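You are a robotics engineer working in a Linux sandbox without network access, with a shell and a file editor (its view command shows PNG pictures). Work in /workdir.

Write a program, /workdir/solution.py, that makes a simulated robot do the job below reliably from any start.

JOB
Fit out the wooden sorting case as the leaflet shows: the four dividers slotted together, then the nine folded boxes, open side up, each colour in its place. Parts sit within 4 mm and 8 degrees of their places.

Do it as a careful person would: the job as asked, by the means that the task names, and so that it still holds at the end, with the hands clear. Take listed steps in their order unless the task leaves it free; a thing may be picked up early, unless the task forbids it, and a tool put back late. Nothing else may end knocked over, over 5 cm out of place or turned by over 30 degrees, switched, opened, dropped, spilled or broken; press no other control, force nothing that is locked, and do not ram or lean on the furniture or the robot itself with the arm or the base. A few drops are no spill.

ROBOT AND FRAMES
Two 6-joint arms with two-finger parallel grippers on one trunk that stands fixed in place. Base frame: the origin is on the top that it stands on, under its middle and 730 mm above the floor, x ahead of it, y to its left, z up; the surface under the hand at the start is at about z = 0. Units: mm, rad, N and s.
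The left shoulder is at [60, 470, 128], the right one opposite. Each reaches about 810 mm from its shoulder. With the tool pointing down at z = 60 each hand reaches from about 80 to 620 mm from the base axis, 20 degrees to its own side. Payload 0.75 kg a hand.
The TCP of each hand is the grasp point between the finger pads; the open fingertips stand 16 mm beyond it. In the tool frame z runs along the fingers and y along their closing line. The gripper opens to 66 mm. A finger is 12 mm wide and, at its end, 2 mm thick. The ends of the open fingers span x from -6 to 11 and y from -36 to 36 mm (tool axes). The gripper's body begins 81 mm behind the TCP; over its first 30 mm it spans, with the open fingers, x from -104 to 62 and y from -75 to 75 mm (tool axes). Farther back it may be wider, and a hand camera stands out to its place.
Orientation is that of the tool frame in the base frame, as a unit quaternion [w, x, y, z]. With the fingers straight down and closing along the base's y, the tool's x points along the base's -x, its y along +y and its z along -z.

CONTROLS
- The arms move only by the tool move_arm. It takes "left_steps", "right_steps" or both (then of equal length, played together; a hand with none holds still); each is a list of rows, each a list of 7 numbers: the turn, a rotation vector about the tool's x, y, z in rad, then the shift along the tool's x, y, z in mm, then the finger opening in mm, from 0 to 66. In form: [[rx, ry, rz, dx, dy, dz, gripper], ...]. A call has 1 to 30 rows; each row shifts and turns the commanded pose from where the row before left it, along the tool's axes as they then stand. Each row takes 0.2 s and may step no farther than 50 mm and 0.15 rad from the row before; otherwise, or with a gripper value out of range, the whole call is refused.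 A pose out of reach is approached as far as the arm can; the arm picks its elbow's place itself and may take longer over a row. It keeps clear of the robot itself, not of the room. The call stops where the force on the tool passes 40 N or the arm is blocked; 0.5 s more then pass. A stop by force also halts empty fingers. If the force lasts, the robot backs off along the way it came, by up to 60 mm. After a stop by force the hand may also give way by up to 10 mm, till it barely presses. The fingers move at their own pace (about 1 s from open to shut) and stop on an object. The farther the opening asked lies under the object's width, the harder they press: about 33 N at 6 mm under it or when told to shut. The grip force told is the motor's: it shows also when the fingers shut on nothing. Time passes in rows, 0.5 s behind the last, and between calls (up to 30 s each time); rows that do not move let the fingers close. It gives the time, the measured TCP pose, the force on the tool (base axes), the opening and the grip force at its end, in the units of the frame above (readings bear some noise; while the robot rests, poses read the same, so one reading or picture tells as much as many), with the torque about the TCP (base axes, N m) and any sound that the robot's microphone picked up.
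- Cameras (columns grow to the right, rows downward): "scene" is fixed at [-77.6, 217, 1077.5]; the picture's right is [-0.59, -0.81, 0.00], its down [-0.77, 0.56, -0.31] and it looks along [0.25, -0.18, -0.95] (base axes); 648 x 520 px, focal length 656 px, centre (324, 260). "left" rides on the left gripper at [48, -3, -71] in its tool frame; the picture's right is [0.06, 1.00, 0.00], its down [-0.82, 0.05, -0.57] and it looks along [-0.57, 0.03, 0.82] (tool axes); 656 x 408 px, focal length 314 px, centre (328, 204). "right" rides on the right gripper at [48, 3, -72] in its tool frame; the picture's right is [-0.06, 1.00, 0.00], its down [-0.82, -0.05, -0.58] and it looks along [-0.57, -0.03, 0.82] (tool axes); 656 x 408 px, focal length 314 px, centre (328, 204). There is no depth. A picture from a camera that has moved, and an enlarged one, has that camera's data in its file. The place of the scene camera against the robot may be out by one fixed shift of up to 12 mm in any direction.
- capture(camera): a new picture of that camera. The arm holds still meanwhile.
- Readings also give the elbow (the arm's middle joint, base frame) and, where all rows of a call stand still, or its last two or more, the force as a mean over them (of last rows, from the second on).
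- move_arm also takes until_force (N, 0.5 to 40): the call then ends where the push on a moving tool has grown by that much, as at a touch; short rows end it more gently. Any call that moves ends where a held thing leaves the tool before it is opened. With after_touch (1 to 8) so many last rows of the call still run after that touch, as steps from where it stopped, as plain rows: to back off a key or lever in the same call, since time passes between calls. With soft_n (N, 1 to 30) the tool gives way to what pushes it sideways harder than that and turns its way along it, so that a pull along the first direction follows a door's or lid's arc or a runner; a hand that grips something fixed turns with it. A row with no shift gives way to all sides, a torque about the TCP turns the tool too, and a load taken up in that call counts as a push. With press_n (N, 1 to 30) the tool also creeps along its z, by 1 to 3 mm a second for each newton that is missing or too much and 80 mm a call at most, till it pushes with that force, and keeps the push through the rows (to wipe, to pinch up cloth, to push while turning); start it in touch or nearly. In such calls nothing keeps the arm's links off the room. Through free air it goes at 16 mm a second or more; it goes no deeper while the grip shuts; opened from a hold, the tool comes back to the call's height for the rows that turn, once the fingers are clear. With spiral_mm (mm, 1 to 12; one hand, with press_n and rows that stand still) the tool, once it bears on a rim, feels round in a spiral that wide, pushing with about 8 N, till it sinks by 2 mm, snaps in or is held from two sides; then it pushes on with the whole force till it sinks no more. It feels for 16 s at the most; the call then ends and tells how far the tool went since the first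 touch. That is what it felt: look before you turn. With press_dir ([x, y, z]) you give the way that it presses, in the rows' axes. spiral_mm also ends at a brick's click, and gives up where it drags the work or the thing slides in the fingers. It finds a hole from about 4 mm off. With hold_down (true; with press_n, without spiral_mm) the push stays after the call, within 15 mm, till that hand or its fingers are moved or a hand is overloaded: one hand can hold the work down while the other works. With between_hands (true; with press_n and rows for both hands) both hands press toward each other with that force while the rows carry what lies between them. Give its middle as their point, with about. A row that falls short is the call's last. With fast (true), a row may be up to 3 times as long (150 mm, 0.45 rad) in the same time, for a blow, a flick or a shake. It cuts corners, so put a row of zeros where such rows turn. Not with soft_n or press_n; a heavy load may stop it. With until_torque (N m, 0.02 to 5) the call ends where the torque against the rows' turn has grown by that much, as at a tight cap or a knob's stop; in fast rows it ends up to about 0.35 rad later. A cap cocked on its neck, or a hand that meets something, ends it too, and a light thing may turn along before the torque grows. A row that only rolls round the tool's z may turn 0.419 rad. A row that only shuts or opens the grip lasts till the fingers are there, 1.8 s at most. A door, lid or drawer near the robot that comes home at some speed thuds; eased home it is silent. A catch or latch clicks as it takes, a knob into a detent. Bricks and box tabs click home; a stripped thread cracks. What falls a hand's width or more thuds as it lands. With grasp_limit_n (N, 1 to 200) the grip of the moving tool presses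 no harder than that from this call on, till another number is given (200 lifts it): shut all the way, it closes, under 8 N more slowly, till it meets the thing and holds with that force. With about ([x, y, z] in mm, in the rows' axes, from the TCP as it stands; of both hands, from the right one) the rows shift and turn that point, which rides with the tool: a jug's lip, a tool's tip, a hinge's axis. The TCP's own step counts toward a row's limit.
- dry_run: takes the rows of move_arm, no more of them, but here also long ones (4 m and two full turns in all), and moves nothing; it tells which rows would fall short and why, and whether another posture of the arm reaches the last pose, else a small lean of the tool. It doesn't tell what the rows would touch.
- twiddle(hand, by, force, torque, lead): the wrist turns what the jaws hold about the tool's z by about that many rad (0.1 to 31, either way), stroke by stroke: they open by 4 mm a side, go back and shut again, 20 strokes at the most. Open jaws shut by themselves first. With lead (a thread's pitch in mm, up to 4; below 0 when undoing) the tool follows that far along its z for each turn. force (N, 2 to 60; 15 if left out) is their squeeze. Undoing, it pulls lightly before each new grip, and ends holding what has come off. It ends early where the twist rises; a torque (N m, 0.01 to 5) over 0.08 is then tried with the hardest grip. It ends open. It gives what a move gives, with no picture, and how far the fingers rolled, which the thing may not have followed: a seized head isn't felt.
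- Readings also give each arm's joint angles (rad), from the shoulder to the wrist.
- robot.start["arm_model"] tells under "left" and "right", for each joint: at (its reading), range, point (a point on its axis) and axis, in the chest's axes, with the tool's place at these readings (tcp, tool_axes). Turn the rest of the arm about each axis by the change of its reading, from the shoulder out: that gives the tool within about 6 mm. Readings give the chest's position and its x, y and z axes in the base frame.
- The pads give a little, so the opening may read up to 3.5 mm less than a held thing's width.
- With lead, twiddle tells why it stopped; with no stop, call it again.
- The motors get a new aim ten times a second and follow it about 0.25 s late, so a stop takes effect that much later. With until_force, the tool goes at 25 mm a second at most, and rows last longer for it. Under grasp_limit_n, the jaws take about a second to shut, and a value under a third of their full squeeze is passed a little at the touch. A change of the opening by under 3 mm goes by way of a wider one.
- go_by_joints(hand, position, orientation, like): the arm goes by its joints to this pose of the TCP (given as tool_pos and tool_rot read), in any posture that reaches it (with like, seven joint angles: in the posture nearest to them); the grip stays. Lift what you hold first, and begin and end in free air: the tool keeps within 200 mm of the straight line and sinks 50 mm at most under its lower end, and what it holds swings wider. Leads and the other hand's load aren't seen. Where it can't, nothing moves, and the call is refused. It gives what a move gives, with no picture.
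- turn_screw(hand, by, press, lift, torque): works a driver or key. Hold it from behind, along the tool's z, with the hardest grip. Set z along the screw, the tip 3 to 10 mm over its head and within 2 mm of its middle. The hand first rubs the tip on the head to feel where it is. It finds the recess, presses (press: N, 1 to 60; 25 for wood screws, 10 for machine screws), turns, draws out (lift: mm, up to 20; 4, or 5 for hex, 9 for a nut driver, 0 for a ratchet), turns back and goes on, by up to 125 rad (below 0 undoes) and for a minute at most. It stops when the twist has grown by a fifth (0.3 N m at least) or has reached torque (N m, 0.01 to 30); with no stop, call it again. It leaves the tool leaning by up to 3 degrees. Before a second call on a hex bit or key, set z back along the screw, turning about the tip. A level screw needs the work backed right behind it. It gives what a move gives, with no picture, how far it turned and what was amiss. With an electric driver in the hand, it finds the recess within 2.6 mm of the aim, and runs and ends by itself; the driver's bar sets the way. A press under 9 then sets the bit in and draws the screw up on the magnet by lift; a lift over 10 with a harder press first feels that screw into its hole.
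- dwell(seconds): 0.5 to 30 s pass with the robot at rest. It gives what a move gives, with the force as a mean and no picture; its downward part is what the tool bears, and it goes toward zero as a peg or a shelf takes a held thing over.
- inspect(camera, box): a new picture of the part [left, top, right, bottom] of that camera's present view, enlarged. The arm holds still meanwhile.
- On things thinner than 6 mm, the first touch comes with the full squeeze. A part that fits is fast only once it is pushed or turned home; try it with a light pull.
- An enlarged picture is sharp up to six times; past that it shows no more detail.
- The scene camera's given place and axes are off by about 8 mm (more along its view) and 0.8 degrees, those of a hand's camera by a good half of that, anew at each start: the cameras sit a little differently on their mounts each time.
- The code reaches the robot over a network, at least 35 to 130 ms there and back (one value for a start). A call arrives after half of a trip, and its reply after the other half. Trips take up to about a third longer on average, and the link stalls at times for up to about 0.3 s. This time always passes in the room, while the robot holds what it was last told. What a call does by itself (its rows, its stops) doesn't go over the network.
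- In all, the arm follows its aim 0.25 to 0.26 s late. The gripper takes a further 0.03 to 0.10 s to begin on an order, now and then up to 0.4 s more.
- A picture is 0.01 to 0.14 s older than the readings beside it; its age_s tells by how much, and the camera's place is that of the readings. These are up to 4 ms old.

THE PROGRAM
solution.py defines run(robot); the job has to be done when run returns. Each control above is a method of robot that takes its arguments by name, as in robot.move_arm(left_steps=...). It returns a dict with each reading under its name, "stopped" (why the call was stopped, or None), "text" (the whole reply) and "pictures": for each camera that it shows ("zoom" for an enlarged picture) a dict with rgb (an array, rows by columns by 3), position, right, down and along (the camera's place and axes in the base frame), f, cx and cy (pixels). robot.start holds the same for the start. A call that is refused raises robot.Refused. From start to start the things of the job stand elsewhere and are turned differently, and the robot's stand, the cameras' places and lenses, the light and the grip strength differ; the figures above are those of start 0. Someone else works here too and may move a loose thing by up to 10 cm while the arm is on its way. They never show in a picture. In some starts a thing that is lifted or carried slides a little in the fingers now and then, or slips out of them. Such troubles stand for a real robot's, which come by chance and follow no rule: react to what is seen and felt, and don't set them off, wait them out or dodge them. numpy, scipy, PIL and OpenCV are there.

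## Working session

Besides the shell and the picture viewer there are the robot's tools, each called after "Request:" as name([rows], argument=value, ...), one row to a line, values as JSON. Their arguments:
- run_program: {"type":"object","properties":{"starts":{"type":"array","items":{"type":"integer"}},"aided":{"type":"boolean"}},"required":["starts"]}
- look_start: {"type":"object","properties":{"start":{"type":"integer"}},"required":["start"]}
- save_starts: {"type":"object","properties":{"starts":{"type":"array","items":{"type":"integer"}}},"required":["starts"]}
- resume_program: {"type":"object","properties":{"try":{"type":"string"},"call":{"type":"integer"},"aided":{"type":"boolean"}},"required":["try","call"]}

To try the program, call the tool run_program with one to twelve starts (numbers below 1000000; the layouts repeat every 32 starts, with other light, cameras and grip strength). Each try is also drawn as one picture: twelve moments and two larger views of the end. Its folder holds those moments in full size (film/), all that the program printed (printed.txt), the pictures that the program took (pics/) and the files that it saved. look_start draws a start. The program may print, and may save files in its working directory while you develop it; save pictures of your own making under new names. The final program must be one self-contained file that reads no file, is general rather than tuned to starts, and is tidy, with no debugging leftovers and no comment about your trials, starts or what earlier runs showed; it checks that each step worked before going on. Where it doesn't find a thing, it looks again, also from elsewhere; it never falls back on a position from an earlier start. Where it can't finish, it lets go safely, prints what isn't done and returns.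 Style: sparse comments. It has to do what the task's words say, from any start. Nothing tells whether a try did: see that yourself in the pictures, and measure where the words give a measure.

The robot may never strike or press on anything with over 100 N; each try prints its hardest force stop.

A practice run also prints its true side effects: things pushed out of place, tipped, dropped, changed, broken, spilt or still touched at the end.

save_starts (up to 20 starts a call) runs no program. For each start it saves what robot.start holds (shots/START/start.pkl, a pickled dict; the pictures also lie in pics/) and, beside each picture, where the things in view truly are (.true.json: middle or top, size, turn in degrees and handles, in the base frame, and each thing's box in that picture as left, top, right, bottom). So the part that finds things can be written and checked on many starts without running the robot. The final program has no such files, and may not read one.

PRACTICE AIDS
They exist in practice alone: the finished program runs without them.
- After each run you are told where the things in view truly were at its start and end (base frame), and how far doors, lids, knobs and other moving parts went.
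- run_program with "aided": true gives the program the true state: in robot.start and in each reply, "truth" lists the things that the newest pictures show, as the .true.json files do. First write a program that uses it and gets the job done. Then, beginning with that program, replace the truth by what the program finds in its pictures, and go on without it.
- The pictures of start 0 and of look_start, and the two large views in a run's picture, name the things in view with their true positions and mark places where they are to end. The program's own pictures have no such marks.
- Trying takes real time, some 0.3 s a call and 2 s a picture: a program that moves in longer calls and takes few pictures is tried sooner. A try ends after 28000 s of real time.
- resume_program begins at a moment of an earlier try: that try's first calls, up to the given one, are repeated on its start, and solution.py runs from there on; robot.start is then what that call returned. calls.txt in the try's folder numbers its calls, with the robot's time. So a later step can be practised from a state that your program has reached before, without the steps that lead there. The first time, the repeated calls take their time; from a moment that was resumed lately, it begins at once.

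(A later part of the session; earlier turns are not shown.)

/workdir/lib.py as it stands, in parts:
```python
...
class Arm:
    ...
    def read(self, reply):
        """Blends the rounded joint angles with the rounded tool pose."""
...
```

```bash
cd /workdir && cat src/70_eyes.py
```

```text
# ---------------------------------------------------------------- looking

SURVEY = np.array([[-1.32, 0.19, 1.02, 0.6, 1.73, 1.98], [-0.94, -0.33, 1.61, 0.62, 1.75, 1.82],
                   [0.4, -0.81, 1.9, -0.48, 1.65, -2.36]])
LOOSE = {"box": sigmas((12, 12, 6), (10, 10, 20)), "divider": sigmas((15, 6, 6), (0.01, 4, 4))}
NEARBY = {"box": sigmas(3, 4), "divider": sigmas((6, 3, 3), (0.01, 1.5, 1.5))}
ON_THE_MAT = sigmas((8, 8, 0.001), (1e-4, 1e-4, 3))
FINE = (3, 2, 1.5)
QUARTER = level(0, 0, 0, np.pi / 2)
SEARCH_SPOTS = lattice(((40, -470, MAT_TOP), (500, 550, MAT_TOP)), 170)


def believable(match, more=0.0):
    fill, count = (0.6, 14) if match.thing.kind == "box" else (0.5, 22)
    return match.count >= count and match.support > 0.5 + more and match.fill > fill + more


def tilts(angle):
    return [rot(rot_z(k * np.pi / 2)[0] * angle) for k in range(4)]


def perches(part):
    """How a part may sit against its place: right in it, or else caught on the way down."""
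    if part.kind == "box":
        return [Pose(), Pose(UP * STRIP_HIGH)] + [Pose(UP * 7.4, R) for R in tilts(17.6 * DEG)]
    return [Pose(UP * (a + b) / 2, rot_y((a - b) / STRIP_LENGTH[part.shape.colour]))
            for a, b in itertools.product((0, 8, STRIP_HIGH), repeat=2)]


def unrolled(pose):
    """A divider's pose, rolled onto its nearest edge or face."""
    return pose @ Pose(R=rot_x(-wrap(np.arctan2(pose.R[2, 1], pose.R[2, 2]), np.pi / 2)))


def shown_pose(match, view):
    """Where a match puts its thing if the view's camera is left where it was."""
    return view.pose @ match.views[0].pose.inv() @ match.pose


def overlap(a, b):
    return np.mean(b.gaps(a.pose @ a.shape.core) < 2) > 0.4


def is_wall(part, case):
    """A wall of the case can pass for a divider."""
    out = np.abs(case.pose.inv() @ part.pose @ part.shape.core)[:, :2].max(1)
    return np.mean(np.abs(out - CASE_HALF) < 10) > 0.7


def quarters(pose, like):
    """The pose of a square thing, turned by quarters so that it comes nearest to another."""
    return pose @ level(0, 0, 0, np.round((like.yaw - pose.yaw) / (np.pi / 2)) * np.pi / 2)


class Eyes:
    """Takes pictures and keeps the world's things where the pictures show them."""

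    def __init__(self, world, pilot):
        self.world, self.pilot = world, pilot
        self.sights = collections.defaultdict(lambda: collections.deque(maxlen=3))

    def look(self, owner, points=None):
        """A picture by an arm or the scene camera, enlarged around some points if they are given."""
        world = self.world
        camera, kind = (owner, View) if owner is world.scene else (self.preview(owner, owner.q), HandView)
        if points is None:
            picture = world.robot.capture(camera=owner.side)["pictures"][owner.side]
        else:
            uv, size = camera.project(points)[0], np.array(camera.size[::-1])
            middle, half = (uv.min(0) + uv.max(0)) / 2, np.maximum(np.ptp(uv, axis=0) / 2 + 12, 50)
            box = np.r_[np.clip(middle - half, 0, size - 60), np.clip(middle + half, 60, size)]
            picture = world.robot.inspect(camera=owner.side, box=box.round().tolist())["pictures"]["zoom"]
        return kind(owner, picture, [limb for arm in world.arms if arm is not owner for limb in arm.limbs() + arm.fingers()])

    def close_up(self, owner):
        """An enlarged picture of the case and of what is held over it."""
        ends = self.world.case.corners()
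        held = [arm.held.corners() + 10 * UP for arm in self.world.arms if arm.held]
        return self.look(owner, np.vstack([ends, ends + 22 * UP, *held]))

    def preview(self, arm, q):
        camera = Camera(arm.mount, HAND_LENS, HAND_PICTURE)
        camera.hide(finger_pieces(arm.width), 6)
        camera.pose = arm.true(q) @ arm.mount
        return camera

    def blockers(self, thing):
        return self.world.things([thing]) + self.world.fixtures

    def vantage(self, arm, points, distances, slopes, cost, blockers=(), margin=35, enough=0.9):
        """The cheapest clear joint readings from which the camera sees enough of some points."""
        camera, best = self.preview(arm, arm.q), (0.4 * enough, None)
        for q in sorted(self.pilot.viewpoints(arm, points.mean(0), distances, slopes), key=cost):
            camera.pose = arm.true(q) @ arm.mount
            if camera.sees(points).mean() <= best[0]:
                continue
            share = camera.sees(points, blockers).mean()
            if share > best[0] and self.world.clearance(arm, [q])[0] > margin and \
                    (not self.world.other(arm).busy or self.world.apart(arm, [q])[0] > 55):
                best = share, q
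                if share >= enough:
                    break
        if best[1] is None:
            raise Trouble(f"the {arm.side} camera finds no place to look from")
        return best[1]

    # ------------------------------------------------------------ getting its bearings

    def survey(self, arm):
        views = []
        for q in SURVEY * (1 if arm.shoulder[1] > 0 else np.array([-1, 1, 1, -1, 1, -1])):
            self.pilot.travel(arm, q)
            views.append(self.look(arm))
        return views

    def sight_fingers(self, views):
        """The camera's mount, from the fingers' outline in the brightest of several pictures."""
        view = views[0].moved(CAMERA_MOUNT[views[0].owner.side])
        view.rgb, view.free = np.max([v.rgb for v in views], 0), np.ones_like(view.free)
        fingers = Thing("fingers", fingers_shape(view.width), Pose())
        return max((Match(fingers, [view.moved(view.pose.shifted(shift))], FIXED, sigmas(6, 0.4), edges=(14, 8, 4, 2, 1.5))
                    for shift in lattice(((-12, -12, -12), (12, 12, 12)), 6)), key=lambda match: match.merit - match.strain / 2)

    def sight_case(self, view, slack=sigmas(2, 0.3), least=0.62):
        """Fits the case in a view, where it was or else anywhere; None if it doesn't show clearly enough."""
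        case = self.world.case

        def fit(pose, start, outline, edges):
            return Match(case.at(pose), [start], ON_THE_MAT, slack, self.around_case(pose), outline, edges + FINE)

        def best_of(matches):
            return max(matches, key=lambda m: m.merit + 0.08 * m.count * (m in stayed) - m.strain / 2, default=None)

        def unsure(match):
            return not match or match.support < least + 0.17

        known = [level(*case.pose.p[:2], MAT_TOP, case.pose.yaw)] if case.pose else []
        stayed = [fit(place, view, (), edges) for place in known for edges in ((), (9, 5))]
        best = best_of(stayed)
        if unsure(best):
            places = [level(*guess.p[:2], MAT_TOP, guess.yaw) for guess in guesses(view, case, MAT_TOP + CASE_RIM - 4)]
            places = [quarters(place, case.pose or place) for place in places] + known
            best = best_of(stayed + [fit(place, view, *reaches) for place in places
                                     for reaches in (((30, 20, 20, 12, 12, 6), (4,)), ((), (12, 8, 5)))])
        for _ in range(2):
            if best and unsure(best):
                best = best_of([best] + [fit(best.pose @ Pose(shift), best.views[0], (), (7, 5))
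                                         for shift in lattice(((-8, -8, 0), (8, 8, 0)), 8)])
        return best if best and best.support > least and best.count > 50 else None

    def calibrate(self, calibration, views):
        """Adds what some views show of the case; returns how strongly they confirm where its deep grooves are."""
        votes = 0
        for view in views:
            view.place()
            match = self.sight_case(view, sigmas(25, 4), 0.77)
            if match and match.count > 80:
                calibration.add_case(match)
                calibration.solve()
                votes += match.merit - Match(match.thing.at(match.pose @ QUARTER), match.views, FIXED, SLACK, match.blockers).merit
        return votes

    def telling_view(self, calibration, arm, tried):
        """The view of the case that tells most about the arm's errors, for little travel."""
        doubt, scale = np.linalg.inv(calibration.information), 1 / sigmas(0.6, 0.1)

        def cost(q):
            J = calibration.jacobian(arm, q) * scale[:, None]
            gain = np.linalg.slogdet(np.eye(6) + J @ doubt @ J.T)[1]
            return 1.2 * effort(q, arm.q) + 3 * max(abs(q[3]) - 0.8, 0) + 9 * sum(effort(q, old) < 0.4 for old in tried) - gain

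        case = self.world.case
        return self.vantage(arm, case.pose @ case.shape.core, (240, 300), (90, 72, 55), cost, margin=60, enough=0.6)

    def get_bearings(self):
        """Calibrates both arms and finds everything; tells whether the sightings of the case agree."""
        world, calibration, views, votes = self.world, Calibration(self.world), [], 0
        for thing in [world.case] + world.parts:
            thing.pose = None
        for arm in world.arms:
            self.pilot.park(world.other(arm))
            own = self.survey(arm)
            arm.gains = white_balance(own)
            fingers = self.sight_fingers(own)
            if fingers.support > 0.88:
                calibration.add_fingers(fingers)
                calibration.solve()
                arm.doubt = 0.014
            votes += self.calibrate(calibration, own)
            views += own
        if not world.case.pose:
            return False
        self.find_room(views)
        for arm in world.arms[::-1]:
            tried = []
            while len(tried) < 10 and sum(sighting[0] is arm for sighting in calibration.sightings) < 7:
                tried.append(self.telling_view(calibration, arm, tried))
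                self.pilot.travel(arm, tried[-1], 45)
                votes += self.calibrate(calibration, [self.look(arm)])
            self.pilot.park(arm)
        if votes < 0:
            world.case.pose = world.case.pose @ QUARTER
        self.find_room(views)
        self.place_scene()
        for part in world.boxes + world.strips:
            self.find(part, views)
        self.find_bumps(views)
        return all(sum(s[0] is arm and misfit < 60 for s, misfit in zip(calibration.sightings, calibration.misfits)) >= 5
                   for arm in world.arms)

    def place_scene(self):
        scene, case = self.world.scene, self.world.case
        scene.gains = white_balance([self.look(scene)])
        view = self.look(scene, case.pose @ corners(case.shape.bounds * 1.4))
        match = self.sight_case(view, sigmas(12, 0.8), 0.7)
        if match:
            scene.pose = case.pose @ match.pose.inv() @ match.views[0].pose

    def find_room(self, views):
        """The mat, the leaflet and the walls."""
        world = self.world
        for view in views:
            view.place()
        place = fused_place(views, "mat", MAT_TOP, MAT_PATTERN)
        if place:
            mat = Match(world.mat.at(place.raised(-MAT_TOP)), views, sigmas((10, 10, 0.1), (0.01, 0.01, 2)),
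                        sigmas(1, 0.2), world.things(), (14, 8, 4), ())
            world.mat.pose = mat.pose
        place = fused_place(views, "white", MAT_TOP, LEAFLET_PATTERN)
        if place:
            sheet = world.leaflet.at(place @ Pose((0, 0, 4), rot_y(-LEAFLET_SLOPE)))
            world.leaflet.pose = Match(sheet, views, sigmas((4, 12, 8), (2, 2, 1)), sigmas(1, 0.2), (), (14, 8, 4), ()).pose
        world.walls = [block(((285, -900, 0), (500, 900, 900)), world.mat.pose)] if world.mat.pose else []
        for side in (-1, 1):
            for y in side * np.arange(570, 800, 8):
                line = lattice(((-60, y, 0), (500, y, 0)), 8)
                table = np.concatenate([view.sample(view.like("wood mat"), line) for view in views])
                if len(table) > 20 and table.mean() < 0.3:
                    world.walls.append(block(np.sort([(-900, y, 0), (900, y + side * 200, 900)], 0)))
                    break

    def find_bumps(self, views):
        """The small wooden holders on the mat."""
        world, found, seen = self.world, 0, 0
        for view in views:
            wood, shown, grid = from_above(view, view.like("wood"), MAT_TOP + 4, 3.0)
            found, seen = found + wood, seen + shown
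        _, _, stats, centres = cv2.connectedComponentsWithStats((found > 0.4 * seen + 0.1).astype(np.uint8))
        places = [grid[0, 0] * (1, 1, 0) + (3 * x, 3 * y, MAT_TOP) for (x, y), s in zip(centres, stats)
                  if 6 < s[cv2.CC_STAT_AREA] and max(s[2:4]) < 13]
        world.bumps = [block(((-10, -10, 0), (10, 10, 6)), Pose(p)) for p in places
                       if world.ground(p) > 0 and all(thing.gaps(p[None])[0] > 12 for thing in world.things(world.strips))]

    # ------------------------------------------------------------ finding and following things

    def rests(self, part, guess):
        """The ways a part may lie at a guessed place."""
        def at(height, yaw=0.0, roll=0.0):
            return level(*guess.p[:2], ground + height, guess.yaw + yaw) @ Pose(R=rot_x(roll))

        ground = self.world.ground(guess @ corners(part.shape.bounds * (0.8, 0.8, 0))).mean()
        if part.kind == "box":
            return [at(BOX_HIGH / 2)] + [at(BOX_WIDE / 2, k * np.pi / 4, np.pi / 2) for k in range(4)]
        return [at(STRIP_HIGH / 2), at(STRIP_THICK / 2, 0, np.pi / 2)]

    def refine(self, part, pose, views, spread, outline, edges=FINE):
        """Fits a part from a first pose, either way up."""
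        blockers = self.blockers(part)
        views = [view for view in views if view.sees(pose @ part.shape.core, blockers).mean() > 0.2]
        if not views:
            return []
        pose = unrolled(pose) if part.kind == "divider" else pose
        match = Match(part.at(pose), views, spread, SLACK, blockers, outline, edges)
        turned = Match(part.at(match.pose @ Pose(R=rot_x(np.pi))), views, NEARBY[part.kind], SLACK, blockers)
        turned.strain += match.strain
        return [match, turned]

    def refine_lying(self, part, pose, views):
        """The same for a part that lies flat on the ground."""
        flat, sight = self.world.lying(part, pose), pose.p - views[0].pose.p
        flat.p[:2] += sight[:2] / sight[2] * (flat.p[2] - pose.p[2])
        upright = np.abs(flat.R[2]) > 0.5
        spread = np.where(np.r_[upright, ~upright], np.minimum(sigmas(1.5, 0.8), LOOSE[part.kind]), LOOSE[part.kind])
        return self.refine(part, flat, views, spread, (9, 5, 3)) + self.refine(part, flat, views, spread, (), (7, 4) + FINE)

    def likeliest(self, matches, more=0.0):
        """The best believable match; lying flat and being the right way up have the benefit of the doubt."""
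        def worth(match):
            off = match.pose.minus(self.world.lying(match.thing, match.pose))
            flat = abs(off[2]) < 4 and norm(off[3:]) < 3 * DEG
            favour = 0.08 * (flat + match.pose.R[2, 2]) + 0.2 * (match.fill - 1) - 0.02 * self.sunk(match.thing)
            return match.merit + match.count * favour - match.strain / 2

        return max((match for match in matches if believable(match, more)), key=worth, default=None)

    def sunk(self, part):
        """How far a part lies deeper in the ground than a measuring error explains."""
        ends = part.corners()
        return max(self.world.ground(ends).min() - ends[:, 2].min() - 1.5, 0)

    def perch(self, part, target, views):
        """Measures a part that should be in its place; tells whether it is seen in it or on it."""
        def worth(fits):
            return np.mean([m.support - m.strain / 2 / max(m.count, 1) for m in fits]) + favour * (fits is options[0])

        if part.kind == "box":
            favour, spread, ways = 0.07, sigmas((2, 2, 0.3), (0.5, 0.5, 2)), [((5, 3, 2, 2), ()), ((), (5,) + FINE)]
        else:
            favour, spread, ways = 0.045, sigmas(2, (0.01, 1, 1)), [((), (9, 5) + FINE)]
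        around = [t for t in (self.world.case, *self.world.seats) if t is not part]
        options = [[Match(part.at(target @ perch), views, spread, sigmas(0.01, 0.001), around, *way) for way in ways]
                   for perch in perches(part)]
        best = max(max(options, key=worth), key=lambda match: match.support)
        if believable(best):
            self.world.put(part, best.pose)
        return believable(best)

    def align(self, view):
        """The view, moved till it shows the case where that is known to be; None if the case is not there."""
        match = self.sight_case(view)
        if match and is_near(shown_pose(match, view), self.world.case.pose, 8, 3):
            return view.moved(self.world.case.pose @ match.pose.inv() @ match.views[0].pose)
        return None

    def around_case(self, pose):
        """What may hide the case's edges, were it at this pose."""
        world = self.world
        return [t.at(pose @ world.seats[t]) if t in world.seats else t for t in self.blockers(world.case)]

    def find(self, part, views):
        """Looks for a part everywhere in the views; tells whether it was found."""
        world, matches, explained = self.world, [], []
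        alike = [t for t in world.things([part]) if t.shape.colour == part.shape.colour or t is world.leaflet]
        for view in views:
            for guess in guesses(view, part, 18, alike):
                if any(norm(guess.p - g.p) < 12 and (part.kind == "box" or abs(wrap(guess.yaw - g.yaw, np.pi)) < 0.1)
                       for g in explained):
                    continue
                raised = world.case.gaps(guess @ lattice(part.shape.bounds, 30)).min() < 25
                for pose, lift in itertools.product(self.rests(part, guess), (0, 10, 22) if raised else (0,)):
                    sight = pose.p - view.pose.p
                    pose = pose.shifted(sight / sight[2] * lift)
                    match = self.likeliest(self.refine(part, pose, views, LOOSE[part.kind], (12, 7, 4)), 0.08)
                    if match and not is_wall(match.thing, world.case) and not any(overlap(match.thing, t) for t in alike):
                        matches.append(match)
                        explained.append(guess)
        if matches:
            world.put(part, self.likeliest(matches).pose)
            self.track(part, views)
        return bool(matches)

    def track(self, part, views):
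        """Measures a part that should be about where it was; tells whether it is."""
        pose, loose = part.pose, LOOSE[part.kind]
        matches = self.refine(part, pose, views, NEARBY[part.kind], ()) + \
            self.refine(part, pose, views, loose, (14, 9, 5, 3)) + self.refine_lying(part, pose, views)
        if part.kind == "box" and not self.likeliest(matches, 0.17):
            flat = self.world.lying(part, pose)
            for R in tilts(18 * DEG) + tilts(35 * DEG):
                matches += self.refine(part, Pose(flat.p + 9 * UP, flat.R @ R), views, loose, (14, 9, 5, 3))
        best = self.likeliest(matches)
        if best:
            self.world.put(part, best.pose.raised(self.sunk(best.thing)))
        return bool(best)

    def track_case(self, view):
        match = self.sight_case(view)
        if match:
            self.world.put(self.world.case, shown_pose(match, view))
        return bool(match)

    def spot(self, thing, view):
        """Looks for a thing in a view, where it was or else anywhere; tells whether it shows."""
        if thing is self.world.case:
            return self.track_case(view)
        return bool(thing.pose) and self.track(thing, [view]) or self.find(thing, [view])

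    def locate(self, thing, arm=None, slopes=(90, 75, 58, 44)):
        """Looks at a thing, from new places and all over the table if need be; returns a view that shows it."""
        def nearest(point):
            return min((a for a in self.world.arms if not a.busy), key=lambda a: norm(point - a.shoulder))

        last = thing.pose.p if thing.pose else np.zeros(3)
        view = thing.pose and self.aim_at(thing, arm or nearest(last), slopes)
        for place in sorted(SEARCH_SPOTS, key=lambda p: norm(p - last)):
            if view:
                break
            scout = nearest(place)
            self.open_wide(scout)
            with contextlib.suppress(Trouble):
                patch = place + lattice(((-100, -100, 0), (100, 100, 0)), 40)
                self.pilot.travel(scout, self.vantage(scout, patch, [340], (90, 72, 55), lambda q: effort(q, scout.q)), 25)
                view = self.spot(thing, self.look(scout)) and self.aim_at(thing, scout, slopes)
        if not view:
            raise Trouble(f"the {thing.name} is not to be seen")
        return view

    def aim_at(self, thing, arm, slopes):
        """Looks where a thing should be, from ever farther and from new sides; returns the view that shows it."""
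        world, sights = self.world, self.sights[thing]
        blockers = [t for t in self.blockers(thing) if t not in world.seats] + \
            [t for a in world.arms if a.busy for t in a.limbs()]

        def cost(q):
            sight = unit((arm.true(q) @ arm.mount).p - thing.pose.p)
            end_on = 3 * ramp(-abs(sight @ thing.pose.R[:, 1]), -0.5, -0.2) if thing.kind == "divider" else 0
            return effort(q, arm.q) + 2.5 * (1 - sight[2]) + end_on + sum(2 * ramp(sight @ old, 0.8, 0.97) for old in sights)

        self.open_wide(arm)
        points, enough = thing.pose @ (thing.shape.core * 1.1), 0.97 if thing.kind == "divider" else 0.9
        for distance in np.array([230, 320, 390]) + 50 * (thing.kind == "case"):
            with contextlib.suppress(Trouble):
                self.pilot.travel(arm, self.vantage(arm, points, [distance], slopes, cost, blockers, enough=enough), 25)
                view = self.look(arm)
                sights.append(unit(view.pose.p - thing.pose.p))
                if self.spot(thing, view):
                    return view
        return None

    def open_wide(self, arm):
        if arm.grip < OPEN:
            arm.set_grip(OPEN)

    def review(self, view, skip):
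        """Notices other loose parts that a view shows to have been moved."""
        world = self.world
        for part in world.parts:
            if part.pose and part not in skip and part not in world.seats and norm(part.pose.p - view.pose.p) < 330 \
                    and not self.shows(part, view, 13) and not self.find(part, [view]):
                world.strays.add(part)

    def shows(self, part, view, tolerance=3):
        """False if the view should show a part's colour at its place and does not."""
        near = cv2.dilate(view.like(part.shape.colour), np.ones((tolerance, tolerance)))
        shown = view.sample(near, part.pose @ part.shape.core, self.blockers(part))
        return len(shown) < 0.3 * len(part.shape.core) or shown.mean() > 0.6
```

```bash
cd /workdir && cat dbg/log.py tr.sh && ls runs | tail -30 && for r in runs/020_* runs/019_*; do echo "== $r: $(cat $r/printed.txt | tr '\n' '|')"; done
```

```text
import pickle, time, traceback, builtins
np.set_printoptions(precision=1, suppress=True, linewidth=200)
DBG = {}


def state(w):
    P = lambda p: p and (p.p, p.R)
    T = [w.case, w.mat, w.leaflet] + w.parts
    return dict(scene=(P(w.scene.pose), w.scene.gains), walls=[(b.shape.bounds, P(b.pose)) for b in w.walls], poses=[P(t.pose) for t in T], seats={T.index(k): P(v) for k, v in w.seats.items()}, bumps=[b.pose.p for b in w.bumps],
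                arms=[dict(base=P(a.base), offsets=a.offsets, mount=P(a.mount), doubt=a.doubt, gains=a.gains, q=a.q, width=a.width,
                           held=a.held and T.index(a.held), hold=P(a.hold), busy=a.busy, span=getattr(a, "span", 0)) for a in w.arms])


class Logged:
    def __init__(self, robot):
        self._r = robot; self.Refused = robot.Refused; self.start = robot.start; self.log = [("start", {}, self.slim(robot.start))]
        self.time = 0; self.states = {}; self.pics = 0; self.world = None

    def slim(self, r):
        d = {k: v for k, v in r.items() if k not in ("pictures", "text")}
        d["pictures"] = {k: {a: b for a, b in v.items() if a != "rgb"} for k, v in r.get("pictures", {}).items()}
        return d

    def __getattr__(self, name):
        def call(**kw):
            if self.world and name in ("capture", "inspect"):
                self.states[self.pics] = state(self.world); self.pics += 1
            try:
                r = getattr(self._r, name)(**kw)
            except self.Refused as e:
                self.log.append((name, kw, str(e))); note("REFUSED", e); raise
            self.log.append((name, kw, self.slim(r))); self.time = r.get("time", self.time)
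            if r.get("stopped"): note("STOPPED", r["stopped"][:150])
            return r
        return call

    def save(self):
        self.states["end"] = state(self.world)
        pickle.dump(self.log, open("log.pkl", "wb")); pickle.dump(self.states, open("states.pkl", "wb"))
        open("trace.txt", "w").write("\n".join(DBG["lines"]))


def note(*a):
    r = DBG["robot"]
    DBG["lines"].append("%6.1f c%d p%d cpu%d " % (r.time, len(r.log) - 1, r.pics - 1, time.process_time()) + " ".join(str(x).replace("\n", "") for x in a))


def brief(x):
    if isinstance(x, Thing): return x.name
    if isinstance(x, Arm): return x.side
    if isinstance(x, Pose): return "(%.1f %.1f %.1f y%.1f t%.0f)" % (*x.p, x.yaw / DEG, np.arccos(np.clip(x.R[2, 2], -1, 1)) / DEG)
    if isinstance(x, Plan): return "plan %.1f %s g%.1f open%d %s" % (x.cost, x.arm.side, x.grasp.cost, x.grasp.opening, brief(x.target))
    if isinstance(x, (bool, np.bool_, int, float, np.ndarray)): return str(x)
    return "-" if x is None else "."


def traced(cls, name, before=False, extra=None):
    f = getattr(cls, name)
    def g(self, *a, **k):
        if before: note(">", name, *map(brief, a))
        try:
            r = f(self, *a, **k)
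        except Trouble as e:
            note("!", name, e); DBG["robot"].states["t%d" % len(DBG["robot"].log)] = state(DBG["robot"].world); raise
        if not before: note(name, *map(brief, a), "->", brief(r), extra(self, *a) if extra else "")
        return r
    setattr(cls, name, g)


for c, n in ((Hands, "pick"), (Hands, "hand_over"), (Hands, "set_down"), (Job, "slot_in"), (Job, "drop_in"), (Job, "recover"), (Eyes, "locate"), (Job, "look_over"), (Job, "seek"), (Job, "fit")):
    traced(c, n, True)
traced(Eyes, "get_bearings", extra=lambda s: [t.name for t in s.world.parts if not t.pose])
_bel = believable


def believable(m, *a):
    DBG["last"] = "s%.2f n%d" % (m.support, m.count); return _bel(m, *a)


_lik = Eyes.likeliest


def lik(s, ms, *a):
    b = _lik(s, ms, *a); m = b or max(ms, key=lambda m: m.merit, default=None)
    DBG["last"] = m and "s%.2f n%d" % (m.support, m.count); return b


Eyes.likeliest = lik
_sc = Eyes.sight_case


def sc(s, v, *a):
    m = _sc(s, v, *a); note("case", v.owner.side, m and "%s s%.2f n%d" % (brief(shown_pose(m, v)), m.support, m.count)); return m


Eyes.sight_case = sc
traced(Eyes, "track", extra=lambda s, t, v: "%s %s" % (brief(t.pose), DBG["last"]))
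traced(Eyes, "find", extra=lambda s, t, v: brief(t.pose))
traced(Job, "watch_slot", extra=lambda s, h, t, *e: t.inv() @ (s.world.other(h).pose @ s.world.other(h).mount).p); traced(Job, "route"); traced(Eyes, "perch", extra=lambda s, t, g, v: (DBG.get("last"), offsets(t, g)))
traced(Job, "is_home", extra=lambda s, t: brief(s.world.case.pose.inv() @ t.pose))
traced(Hands, "shut", extra=lambda s, a, *r: "w%.1f %s" % (a.width, brief(a.hold)))
traced(Hands, "check_hold", extra=lambda s, a, v: "%s in case %s %d views %s" % (brief(a.hold), brief(s.world.case.pose.inv() @ a.held.pose), len(v), DBG.get("last")))
traced(Pilot, "settle", extra=lambda s, a, p, *r: a.pose @ FINGERTIP - p @ FINGERTIP)
traced(Pilot, "slide", extra=lambda s, a, p, *r: a.pose @ FINGERTIP - p @ FINGERTIP)
_run, _init = run, World.__init__


def init(self, robot):
    _init(self, robot); robot.world = self


World.__init__ = init


def run(robot):
    robot = Logged(robot); DBG.update(robot=robot, lines=[])
    try:
        _run(robot)
    except Exception:
        print(traceback.format_exc()[-900:])
    print("time", robot.time, "cpu", int(time.process_time()))
    robot.save()
#!/bin/bash
# tr.sh RUN [sed-range]
sed 's/ cpu[0-9]*//; s/ \. / /; s/ -> - / /; s/^ *//' runs/$1/trace.txt | cut -c1-140 | sed -n "${2:-p}"
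017_start8
017_start9
018_start10
018_start11
018_start2
018_start25
019_start12
019_start13
019_start14
019_start15
019_start17
019_start18
019_start19
019_start20
019_start21
019_start22
019_start24
019_start26
020_start27
020_start28
020_start30
020_start31
020_start32
020_start33
020_start35
020_start36
020_start37
020_start39
020_start48
020_start61
== runs/020_start27: All parts are in place.|time 720.3 cpu 67|
== runs/020_start28: Trying again: the red box is not seen to sit in its cell.|Trying again: the white box is not seen to sit in its cell.|All parts are in place.|time 763.2 cpu 69|
== runs/020_start30: All parts are in place.|time 649.1 cpu 63|
== runs/020_start31: All parts are in place.|time 685.4 cpu 67|
== runs/020_start32: Trying again: the dark divider did not slide in.|Trying again: the dark divider did not slide in.|All parts are in place.|time 803.8 cpu 82|
== runs/020_start33: All parts are in place.|time 661.1 cpu 68|
== runs/020_start35: All parts are in place.|time 614.0 cpu 61|
== runs/020_start36: Trying again: the pink box does not go into its cell.|Trying again: the right arm does not reach.|All parts are in place.|time 803.4 cpu 81|
== runs/020_start37: All parts are in place.|time 791.3 cpu 66|
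== runs/020_start39: Trying again: the dark divider did not slide in.|All parts are in place.|time 793.1 cpu 80|
== runs/020_start48: All parts are in place.|time 731.2 cpu 75|
== runs/020_start61: All parts are in place.|time 767.9 cpu 67|
== runs/019_start12: Trying again: the white divider did not slide in.|Trying again: the green box is not in the fingers.|Trying again: the white box is not seen to sit in its cell.|All parts are in place.|time 825.3 cpu 73|
== runs/019_start13: Trying again: no hand can get at the white divider.|Trying again: the yellow box is not seen to sit in its cell.|Trying again: the white box is not seen to sit in its cell.|All parts are in place.|time 805.8 cpu 74|
== runs/019_start14: Trying again: the white divider did not slide in.|Trying again: the white box is not seen to sit in its cell.|All parts are in place.|time 814.3 cpu 73|
== runs/019_start15: Trying again: the white divider did not slide in.|All parts are in place.|time 807.1 cpu 84|
== runs/019_start17: Trying again: the orange box is not in the fingers.|Trying again: the white box is not seen to sit in its cell.|All parts are in place.|time 776.2 cpu 75|
== runs/019_start18: Trying again: no hand can get at the white divider.|All parts are in place.|time 641.7 cpu 71|
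== runs/019_start19: Trying again: the white box is not seen to sit in its cell.|All parts are in place.|time 625.3 cpu 57|
== runs/019_start20: Trying again: no hand can get at the white divider.|Trying again: the white box is not seen to sit in its cell.|All parts are in place.|time 762.0 cpu 75|
== runs/019_start21: Trying again: the white box is not in the fingers.|All parts are in place.|time 733.5 cpu 69|
== runs/019_start22: All parts are in place.|time 623.2 cpu 61|
== runs/019_start24: All parts are in place.|time 648.1 cpu 61|
== runs/019_start26: All parts are in place.|time 657.5 cpu 62|
```

```bash
cd /workdir && for r in 020_start32 020_start39 019_start12; do echo "=== $r"; grep -n -B9 -A3 "did not slide" runs/$r/trace.txt | cut -c1-200 | head -50; done; ls; ls shots | head -50
```

```text
=== 020_start32
79- 154.5 c77 p33 cpu41 perch dark divider (312.7 83.6 22.9 y90.2 t0) . -> True ('s0.88 n118', array([[ 3.5, -2.6, -3. ],       [ 3.5, -1.6, -1.8]]))
80- 154.5 c77 p33 cpu41 is_home dark divider -> False (-3.4 32.8 11.6 y-179.7 t0)
81- 156.3 c79 p34 cpu41 case right (281.3 83.0 8.2 y-89.7 t0) s0.86 n356
82- 156.3 c80 p35 cpu41 case scene (283.2 80.9 7.0 y-90.3 t0) s0.78 n377
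83- 156.3 c80 p35 cpu41 perch dark divider (312.7 83.6 22.9 y90.2 t0) . -> True ('s0.86 n95', array([[ 3.3, -2.7, -3.2],       [ 3.3, -0.8, -0.9]]))
84- 156.3 c80 p35 cpu41 is_home dark divider -> False (-3.2 32.4 12.0 y-179.4 t1)
85- 159.1 c81 p35 cpu41 slide left (311.6 79.9 34.0 y90.2 t180) 4 -> - [-0.4 -0.5 -0.3]
86- 160.7 c82 p35 cpu41 shut left dark divider 4.0 -> - w3.4 (7.4 0.0 12.9 y0.0 t180)
87- 163.0 c83 p35 cpu41 slide left (311.7 78.3 98.4 y90.5 t180) 10 -> - [ 0.5 -0.4 -0.2]
88: 163.0 c83 p35 cpu41 ! slot_in the dark divider did not slide in
89- 163.0 c83 p35 cpu41 > recover dark divider
90- 165.4 c84 p35 cpu41 slide left (312.7 77.7 163.2 y90.7 t179) 10 -> - [-0.4 -0.5 -4.1]
91- 165.4 c84 p35 cpu41 > slot_in left (0.0 -30.7 14.0 y180.0 t0)
--
158- 266.3 c156 p67 cpu51 perch dark divider (312.5 83.4 22.8 y90.2 t0) . -> True ('s0.84 n103', array([[ 2.2, -1.9, -2.2],       [ 2.2, -0.3, -0.4]]))
159- 266.3 c156 p67 cpu51 is_home dark divider -> False (-2.1 31.8 12.7 y-179.5 t1)
160- 268.2 c158 p68 cpu51 case right (281.2 82.9 8.2 y-89.7 t0) s0.88 n355
161- 268.2 c159 p69 cpu51 case scene (283.1 81.0 7.2 y-90.3 t0) s0.78 n377
162- 268.2 c159 p69 cpu51 perch dark divider (312.5 83.4 22.8 y90.2 t0) . -> True ('s0.83 n92', array([[ 4.2, -3.9, -4.1],       [ 4.1, -0.2, -0.2]]))
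163- 268.2 c159 p69 cpu51 is_home dark divider -> False (-4.0 32.7 11.8 y-178.9 t1)
164- 271.0 c160 p69 cpu51 slide left (311.5 80.2 33.9 y90.2 t180) 4 -> - [-1.2 -0.7 -0.2]
165- 272.7 c161 p69 cpu51 shut left dark divider 4.0 -> - w3.4 (7.8 0.0 13.1 y0.0 t179)
166- 275.0 c162 p69 cpu51 slide left (311.4 79.4 97.6 y90.1 t180) 10 -> - [ 0.2 -0.4  0.6]
167: 275.0 c162 p69 cpu51 ! slot_in the dark divider did not slide in
168- 275.0 c162 p69 cpu51 > recover dark divider
169- 277.4 c163 p69 cpu51 slide left (312.0 78.9 163.2 y90.1 t180) 10 -> - [-0.5  0.3  0.3]
170- 277.4 c163 p69 cpu51 > slot_in left (0.0 30.7 14.0 y180.0 t0)
=== 020_start39
80- 184.2 c82 p34 cpu49 perch dark divider (320.7 -14.1 22.8 y-88.4 t0) . -> True ('s0.73 n116', array([[-0.1, -0.8,  3.1],       [-0.1,  0.4,  0.3]]))
81- 184.2 c82 p34 cpu49 is_home dark divider -> False (0.0 -30.9 15.7 y0.4 t1)
82- 186.0 c84 p35 cpu49 case right (350.9 -13.3 9.4 y-88.4 t0) s0.93 n354
83- 186.0 c85 p36 cpu49 case scene (351.1 -13.3 9.1 y-88.4 t0) s0.93 n219
84- 186.0 c85 p36 cpu50 perch dark divider (320.7 -14.1 22.8 y-88.4 t0) . -> True ('s0.73 n116', array([[-0. , -0.9,  3.3],       [-0.1,  0.4,  0.3]]))
85- 186.0 c85 p36 cpu50 is_home dark divider -> False (0.1 -30.9 15.8 y0.4 t1)
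86- 188.5 c86 p36 cpu50 slide left (319.3 2.1 38.6 y-88.6 t180) 4 -> - [-1.3 -2.   2.6]
87- 190.0 c87 p36 cpu50 shut left dark divider 4.0 -> - w3.2 (14.4 -0.0 16.8 y0.0 t179)
88- 192.4 c88 p36 cpu50 slide left (319.6 1.3 104.0 y-88.5 t179) 10 -> - [ 0.2 -1.1  3.4]
89: 192.4 c88 p36 cpu50 ! slot_in the dark divider did not slide in
90- 192.4 c88 p36 cpu50 > recover dark divider
91- 194.8 c89 p36 cpu50 slide left (320.0 0.2 172.4 y-88.4 t179) 10 -> - [-0.8  0.1  1. ]
92- 194.8 c89 p36 cpu50 > slot_in left (0.0 -30.7 14.0 y0.0 t0)
=== 019_start12
216- 369.5 c212 p89 cpu54 perch white divider (328.6 54.5 21.8 y0.7 t0) . -> True ('s0.62 n111', array([[ 0.7, -0.6,  0.5],       [ 0.7, -1.9,  3.9]]))
217- 369.5 c212 p89 cpu54 is_home white divider -> False (31.9 0.5 16.2 y89.6 t1)
218- 370.9 c214 p90 cpu54 case right (327.9 85.8 9.3 y-89.3 t0) s0.87 n361
219- 370.9 c215 p91 cpu54 case scene (328.4 86.0 8.9 y-89.4 t0) s0.96 n253
220- 370.9 c215 p91 cpu54 perch white divider (328.6 54.5 21.8 y0.7 t0) . -> True ('s0.62 n115', array([[ 0.6, -1.1,  1.4],       [ 0.6, -1.9,  3.8]]))
221- 370.9 c215 p91 cpu54 is_home white divider -> False (32.1 0.5 16.6 y89.8 t1)
222- 373.3 c216 p91 cpu54 slide left (320.5 55.0 41.9 y0.9 t162) 4 -> - [-2.   0.6 -0.7]
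223- 374.8 c217 p91 cpu54 shut left white divider 4.0 -> - w3.1 (4.9 0.0 19.2 y-0.0 t163)
224- 377.2 c218 p91 cpu54 slide left (319.8 54.8 105.5 y0.9 t162) 10 -> - [-0.9 -0.3 -0.4]
225: 377.2 c218 p91 cpu54 ! slot_in the white divider did not slide in
226- 377.2 c218 p91 cpu54 > recover white divider
227- 379.6 c219 p91 cpu54 slide left (319.0 54.7 170.2 y0.7 t162) 10 -> - [-0.8  0.  -0.3]
228- 379.6 c219 p91 cpu54 > slot_in left (30.7 -0.0 14.0 y90.0 t0)
build.py
data.py
dbg
ex
lib.py
m.py
mont.py
o.png
o1.png
o2.png
pics
plot.py
rect.py
runs
shots
solution.py
src
src_old1
src_old2
src_old3
src_old4
src_old5
start0
tab.py
tr.sh
v
0
1
10
11
12
13
14
15
16
17
18
19
2
20
21
22
23
24
25
26
27
28
29
3
30
31
4
5
6
7
8
9
```

```bash
cd /workdir && ls runs/020_start36 && ./tr.sh 020_start36 | grep -n -B25 -A40 "does not go" | cut -c1-150
```

```text
calls.txt
film
film.png
log.pkl
pics
printed.txt
solution.py
states.pkl
trace.txt
396-673.5 c398 p137 check_hold left -> True (3.2 0.1 21.0 y89.6 t178) in case (-60.7 -61.3 74.5 y-179.6 t2) 1 views s0.76 n289
397-673.5 c398 p137 case left (307.3 95.9 7.4 y-89.7 t0) s0.87 n297
398-675.5 c399 p137 settle left (249.7 156.7 80.9 y179.9 t178) 8 [-0.4  0.3 -0.4]
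399-675.5 c400 p138 check_hold left -> True (3.1 0.4 20.4 y90.3 t177) in case (-62.0 -61.6 52.7 y179.4 t2) 1 views s0.77 n288
400-675.5 c400 p138 case left (307.2 94.8 7.6 y-89.6 t1) s0.90 n230
401-677.4 c401 p138 slide left (249.3 154.2 50.6 y-179.2 t177) [-0.4 -1.  -0.1]
402-680.5 c403 p138 slide left (248.9 150.2 115.0 y-179.0 t176) 10 [-1.1 -0.2 -1.4]
403-681.5 c405 p139 case left (306.8 94.9 8.0 y-89.6 t0) s0.83 n431
404-681.5 c405 p139 perch purple box (245.1 155.7 28.2 y90.4 t0) -> True ('s0.96 n66', array([[-1. , -0.1,  0.2],       [-1. ,  0.4,  0.1]]))
405-681.5 c405 p139 is_home purple box -> True (-60.4 -61.5 19.5 y180.0 t0)
406-681.5 c405 p139 > fit pink box
407-681.5 c405 p139 > pick pink box .
408-681.5 c405 p139 route pink box -> plan 4.6 right g0.6 open66 (245.6 94.4 27.8 y90.4 t0) 
409-685.8 c408 p140 track pink box -> True (304.2 -383.2 12.8 y80.6 t1) s0.85 n144
410-687.7 c409 p140 settle right (304.9 -383.1 58.2 y-99.6 t169) [-0.1 -0.5  0.4]
411-689.5 c411 p141 slide right (304.5 -383.1 34.2 y-99.6 t169) [-0.4 -1.2  0.8]
412-691.2 c412 p141 shut right pink box 53.0 w52.3 (3.1 -0.0 21.9 y180.0 t168)
413-693.6 c413 p141 slide right (305.3 -383.9 98.7 y-99.8 t169) 10 [-0.9 -0.2  0.2]
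414-693.6 c413 p141 > drop_in right (0.0 -61.3 19.5 y180.0 t0)
415-699.5 c416 p142 check_hold right -> True (5.0 -0.4 23.1 y179.7 t167) in case (2.6 -60.6 74.4 y-179.7 t2) 1 views s0.80 n322
416-699.5 c416 p142 case right (306.9 97.5 8.4 y-89.8 t0) s0.77 n107
417-702.0 c417 p142 settle right (244.7 96.8 84.8 y-89.9 t167) 8 [ 0.7 -0.1  1.5]
418-702.0 c418 p143 check_hold right -> True (4.8 -0.3 22.9 y179.6 t167) in case (-0.3 -60.9 54.3 y-179.9 t0) 1 views s0.79 n328
419-702.0 c418 p143 case right None
420-704.1 c419 p143 slide right (244.8 96.7 54.0 y-90.0 t167) [2.6 0.8 7.1]
421:704.1 c419 p143 ! drop_in the pink box does not go into its cell
422-704.1 c419 p143 > recover pink box
423-706.5 c420 p143 slide right (245.9 97.5 126.0 y-89.9 t167) 10 [1.9 0.2 6.7]
424-706.5 c420 p143 > drop_in right (0.0 -61.3 19.5 y180.0 t0)
425-707.2 c422 p144 check_hold right -> True (3.3 0.0 21.8 y178.8 t177) in case (-1.8 -61.2 75.3 y-179.1 t11) 1 views s0.53 n328
426-707.2 c422 p144 case right (307.0 97.3 8.1 y-90.0 t0) s0.82 n52
427-707.2 c422 p144 ! settle the right arm does not reach
428-707.2 c422 p144 ! drop_in the right arm does not reach
429-707.2 c422 p144 > recover pink box
430-709.8 c423 p144 slide right (244.3 97.0 170.9 y-90.1 t167) 10 [ 1.4 -0.3  0.6]
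431-709.8 c423 p144 > set_down right (100.0 0.0 13.5 y0.0 t0)
432-715.3 c425 p144 settle right (102.9 0.9 55.3 y178.9 t177) [-0.6  1.  -0.2]
433-716.9 c426 p144 slide right (102.9 0.9 34.8 y178.9 t177) [0.9 1.1 1.6]
434-720.6 c428 p144 slide right (104.0 4.4 101.4 y178.7 t178) 10 [ 0.6  0.1 -1.4]
435-720.6 c428 p144 > pick pink box .
436-720.6 c428 p144 route pink box -> plan 1.8 left g0.0 open66 (245.7 97.3 27.9 y0.0 t0) 
437-727.5 c431 p145 track pink box -> True (100.7 -0.7 13.8 y-0.6 t3) s0.81 n198
438-729.4 c432 p145 settle left (105.1 0.3 58.6 y179.4 t177) [-0.3 -0.8  0.6]
439-731.2 c434 p146 slide left (105.1 -0.3 34.6 y179.4 t177) [-0.3  1.3 -0.8]
440-733.2 c435 p146 shut left pink box 53.0 w52.3 (3.2 -0.0 20.2 y180.0 t180)
441-735.6 c436 p146 slide left (104.7 1.4 97.9 y179.7 t177) 10 [-1.5 -0.5 -1.6]
442-735.6 c436 p146 > drop_in left (0.0 -61.3 19.5 y90.0 t0)
443-737.1 c438 p147 check_hold left -> True (3.2 0.5 19.5 y179.7 t177) in case (0.5 -60.4 74.1 y90.7 t3) 1 views s0.79 n289
444-737.1 c438 p147 case left (307.3 95.1 8.2 y-89.7 t0) s0.92 n265
445-739.1 c439 p147 settle left (249.4 95.0 80.4 y-179.9 t177) 8 [-0.8 -0.1  0.1]
446-739.1 c440 p148 check_hold left -> True (2.9 0.7 19.7 y179.7 t177) in case (-0.1 -62.0 52.4 y90.3 t0) 1 views s0.77 n289
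447-739.1 c440 p148 case left (306.9 94.6 7.7 y-89.6 t0) s0.89 n322
448-741.0 c441 p148 slide left (248.9 94.4 49.7 y-179.9 t177) [ 0.1  0.1 -0.7]
449-744.3 c443 p148 slide left (248.7 97.6 113.8 y-180.0 t177) 10 [-1.6 -0.  -0.6]
450-745.3 c445 p149 case left (306.6 94.5 7.9 y-89.6 t0) s0.85 n492
451-745.3 c445 p149 perch pink box (245.3 94.0 27.6 y0.4 t0) -> True ('s0.87 n66', array([[ 0.1, -0.1,  0.6],       [ 0.1, -0.2,  0.5]]))
452-745.3 c445 p149 is_home pink box -> True (0.2 -61.2 19.5 y90.0 t0)
453-745.3 c445 p149 > fit white box
454-745.3 c445 p149 > pick white box .
455-745.3 c445 p149 route white box -> plan 2.1 right g0.0 open66 (245.7 32.7 27.5 y0.4 t0) 
456-752.0 c448 p150 track white box -> True (113.9 -259.2 13.5 y12.9 t2) s0.67 n253
457-754.1 c449 p150 settle right (109.8 -259.6 58.3 y12.9 t178) [ 0.2  0.6 -0.5]
458-755.8 c451 p151 slide right (109.9 -259.9 34.4 y12.9 t178) [ 0.1 -0.   0.1]
459-757.5 c452 p151 shut right white box 53.0 w52.3 (3.3 -0.0 21.1 y-0.0 t180)
460-759.9 c453 p151 slide right (110.2 -259.7 97.9 y13.0 t178) 10 [ 0.8 -0.7  0.3]
461-759.9 c453 p151 > drop_in right (61.3 -61.3 19.5 y90.0 t0)
```

```bash
cd /workdir && cat /tmp/p1.py 2>/dev/null | head -12; grep -n "\.doubt" src/*.py; awk 'length>120 {print FILENAME":"FNR": "length}' src/*.py; python - <<'E'
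import ast,re,collections
src=open('lib.py').read()
t=ast.parse(src)
names=collections.Counter(re.findall(r'[A-Za-z_][A-Za-z_0-9]*',src))
defs=[n.name for n in ast.walk(t) if isinstance(n,(ast.FunctionDef,ast.ClassDef))]
print('once',[n for n,c in names.items() if c==1 and (n in defs or n.isupper())])
attrs=collections.defaultdict(lambda:[0,0])
for n in ast.walk(t):
    if isinstance(n,ast.Attribute): attrs[n.attr][isinstance(n.ctx,ast.Load)]+=1
print('never read',[a for a,(s,l) in attrs.items() if l==0])
for f in ast.walk(t):
    if isinstance(f,ast.FunctionDef):
        st={n.id for n in ast.walk(f) if isinstance(n,ast.Name) and isinstance(n.ctx,ast.Store)}|{a.arg for a in f.args.args}
        ld={n.id for n in ast.walk(f) if isinstance(n,ast.Name) and isinstance(n.ctx,ast.Load)}
        u=st-ld-{'_','self'}
        if u: print(f.name,u)
E
```

```text
import re
def sub(f,a,b,n=1):
    s=open(f).read()
    assert s.count(a)>=1,(f,a)
    assert n!=1 or s.count(a)==1,(f,a,s.count(a))
    open(f,'w').write(s.replace(a,b))
src/30_arm.py:45:        self.base, self.offsets, self.mount, self.doubt = Pose(), np.zeros(6), CAMERA_MOUNT[side], 0.08
src/44_fit.py:76:        self.hide([tool @ piece for piece in finger_pieces(self.width)], self.f * arm.doubt)
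src/44_fit.py:77:        self.hide(self.limbs, self.f * arm.doubt / 2)
src/44_fit.py:148:        self.doubt = np.sqrt(np.diag(np.linalg.inv(self.information + prior)))[:6]
src/70_eyes.py:190:                arm.doubt = 0.014
src/30_arm.py:196: 126
src/44_fit.py:175: 125
src/44_fit.py:201: 128
src/65_calib.py:38: 124
src/70_eyes.py:75: 125
src/70_eyes.py:123: 123
src/70_eyes.py:124: 128
src/70_eyes.py:162: 131
src/70_eyes.py:172: 127
src/70_eyes.py:210: 121
src/70_eyes.py:234: 124
src/70_eyes.py:254: 123
src/70_eyes.py:286: 124
src/70_eyes.py:346: 122
src/70_eyes.py:394: 123
src/70_eyes.py:409: 125
src/80_hands.py:38: 127
src/90_job.py:66: 125
src/90_job.py:171: 123
src/90_job.py:186: 132
src/90_job.py:190: 124
once ['__matmul__', 'on_plane', 'COLOR_RGB2HSV', 'BORDER_REPLICATE', 'INTER_LINEAR', 'CC_STAT_AREA']
never read []
```

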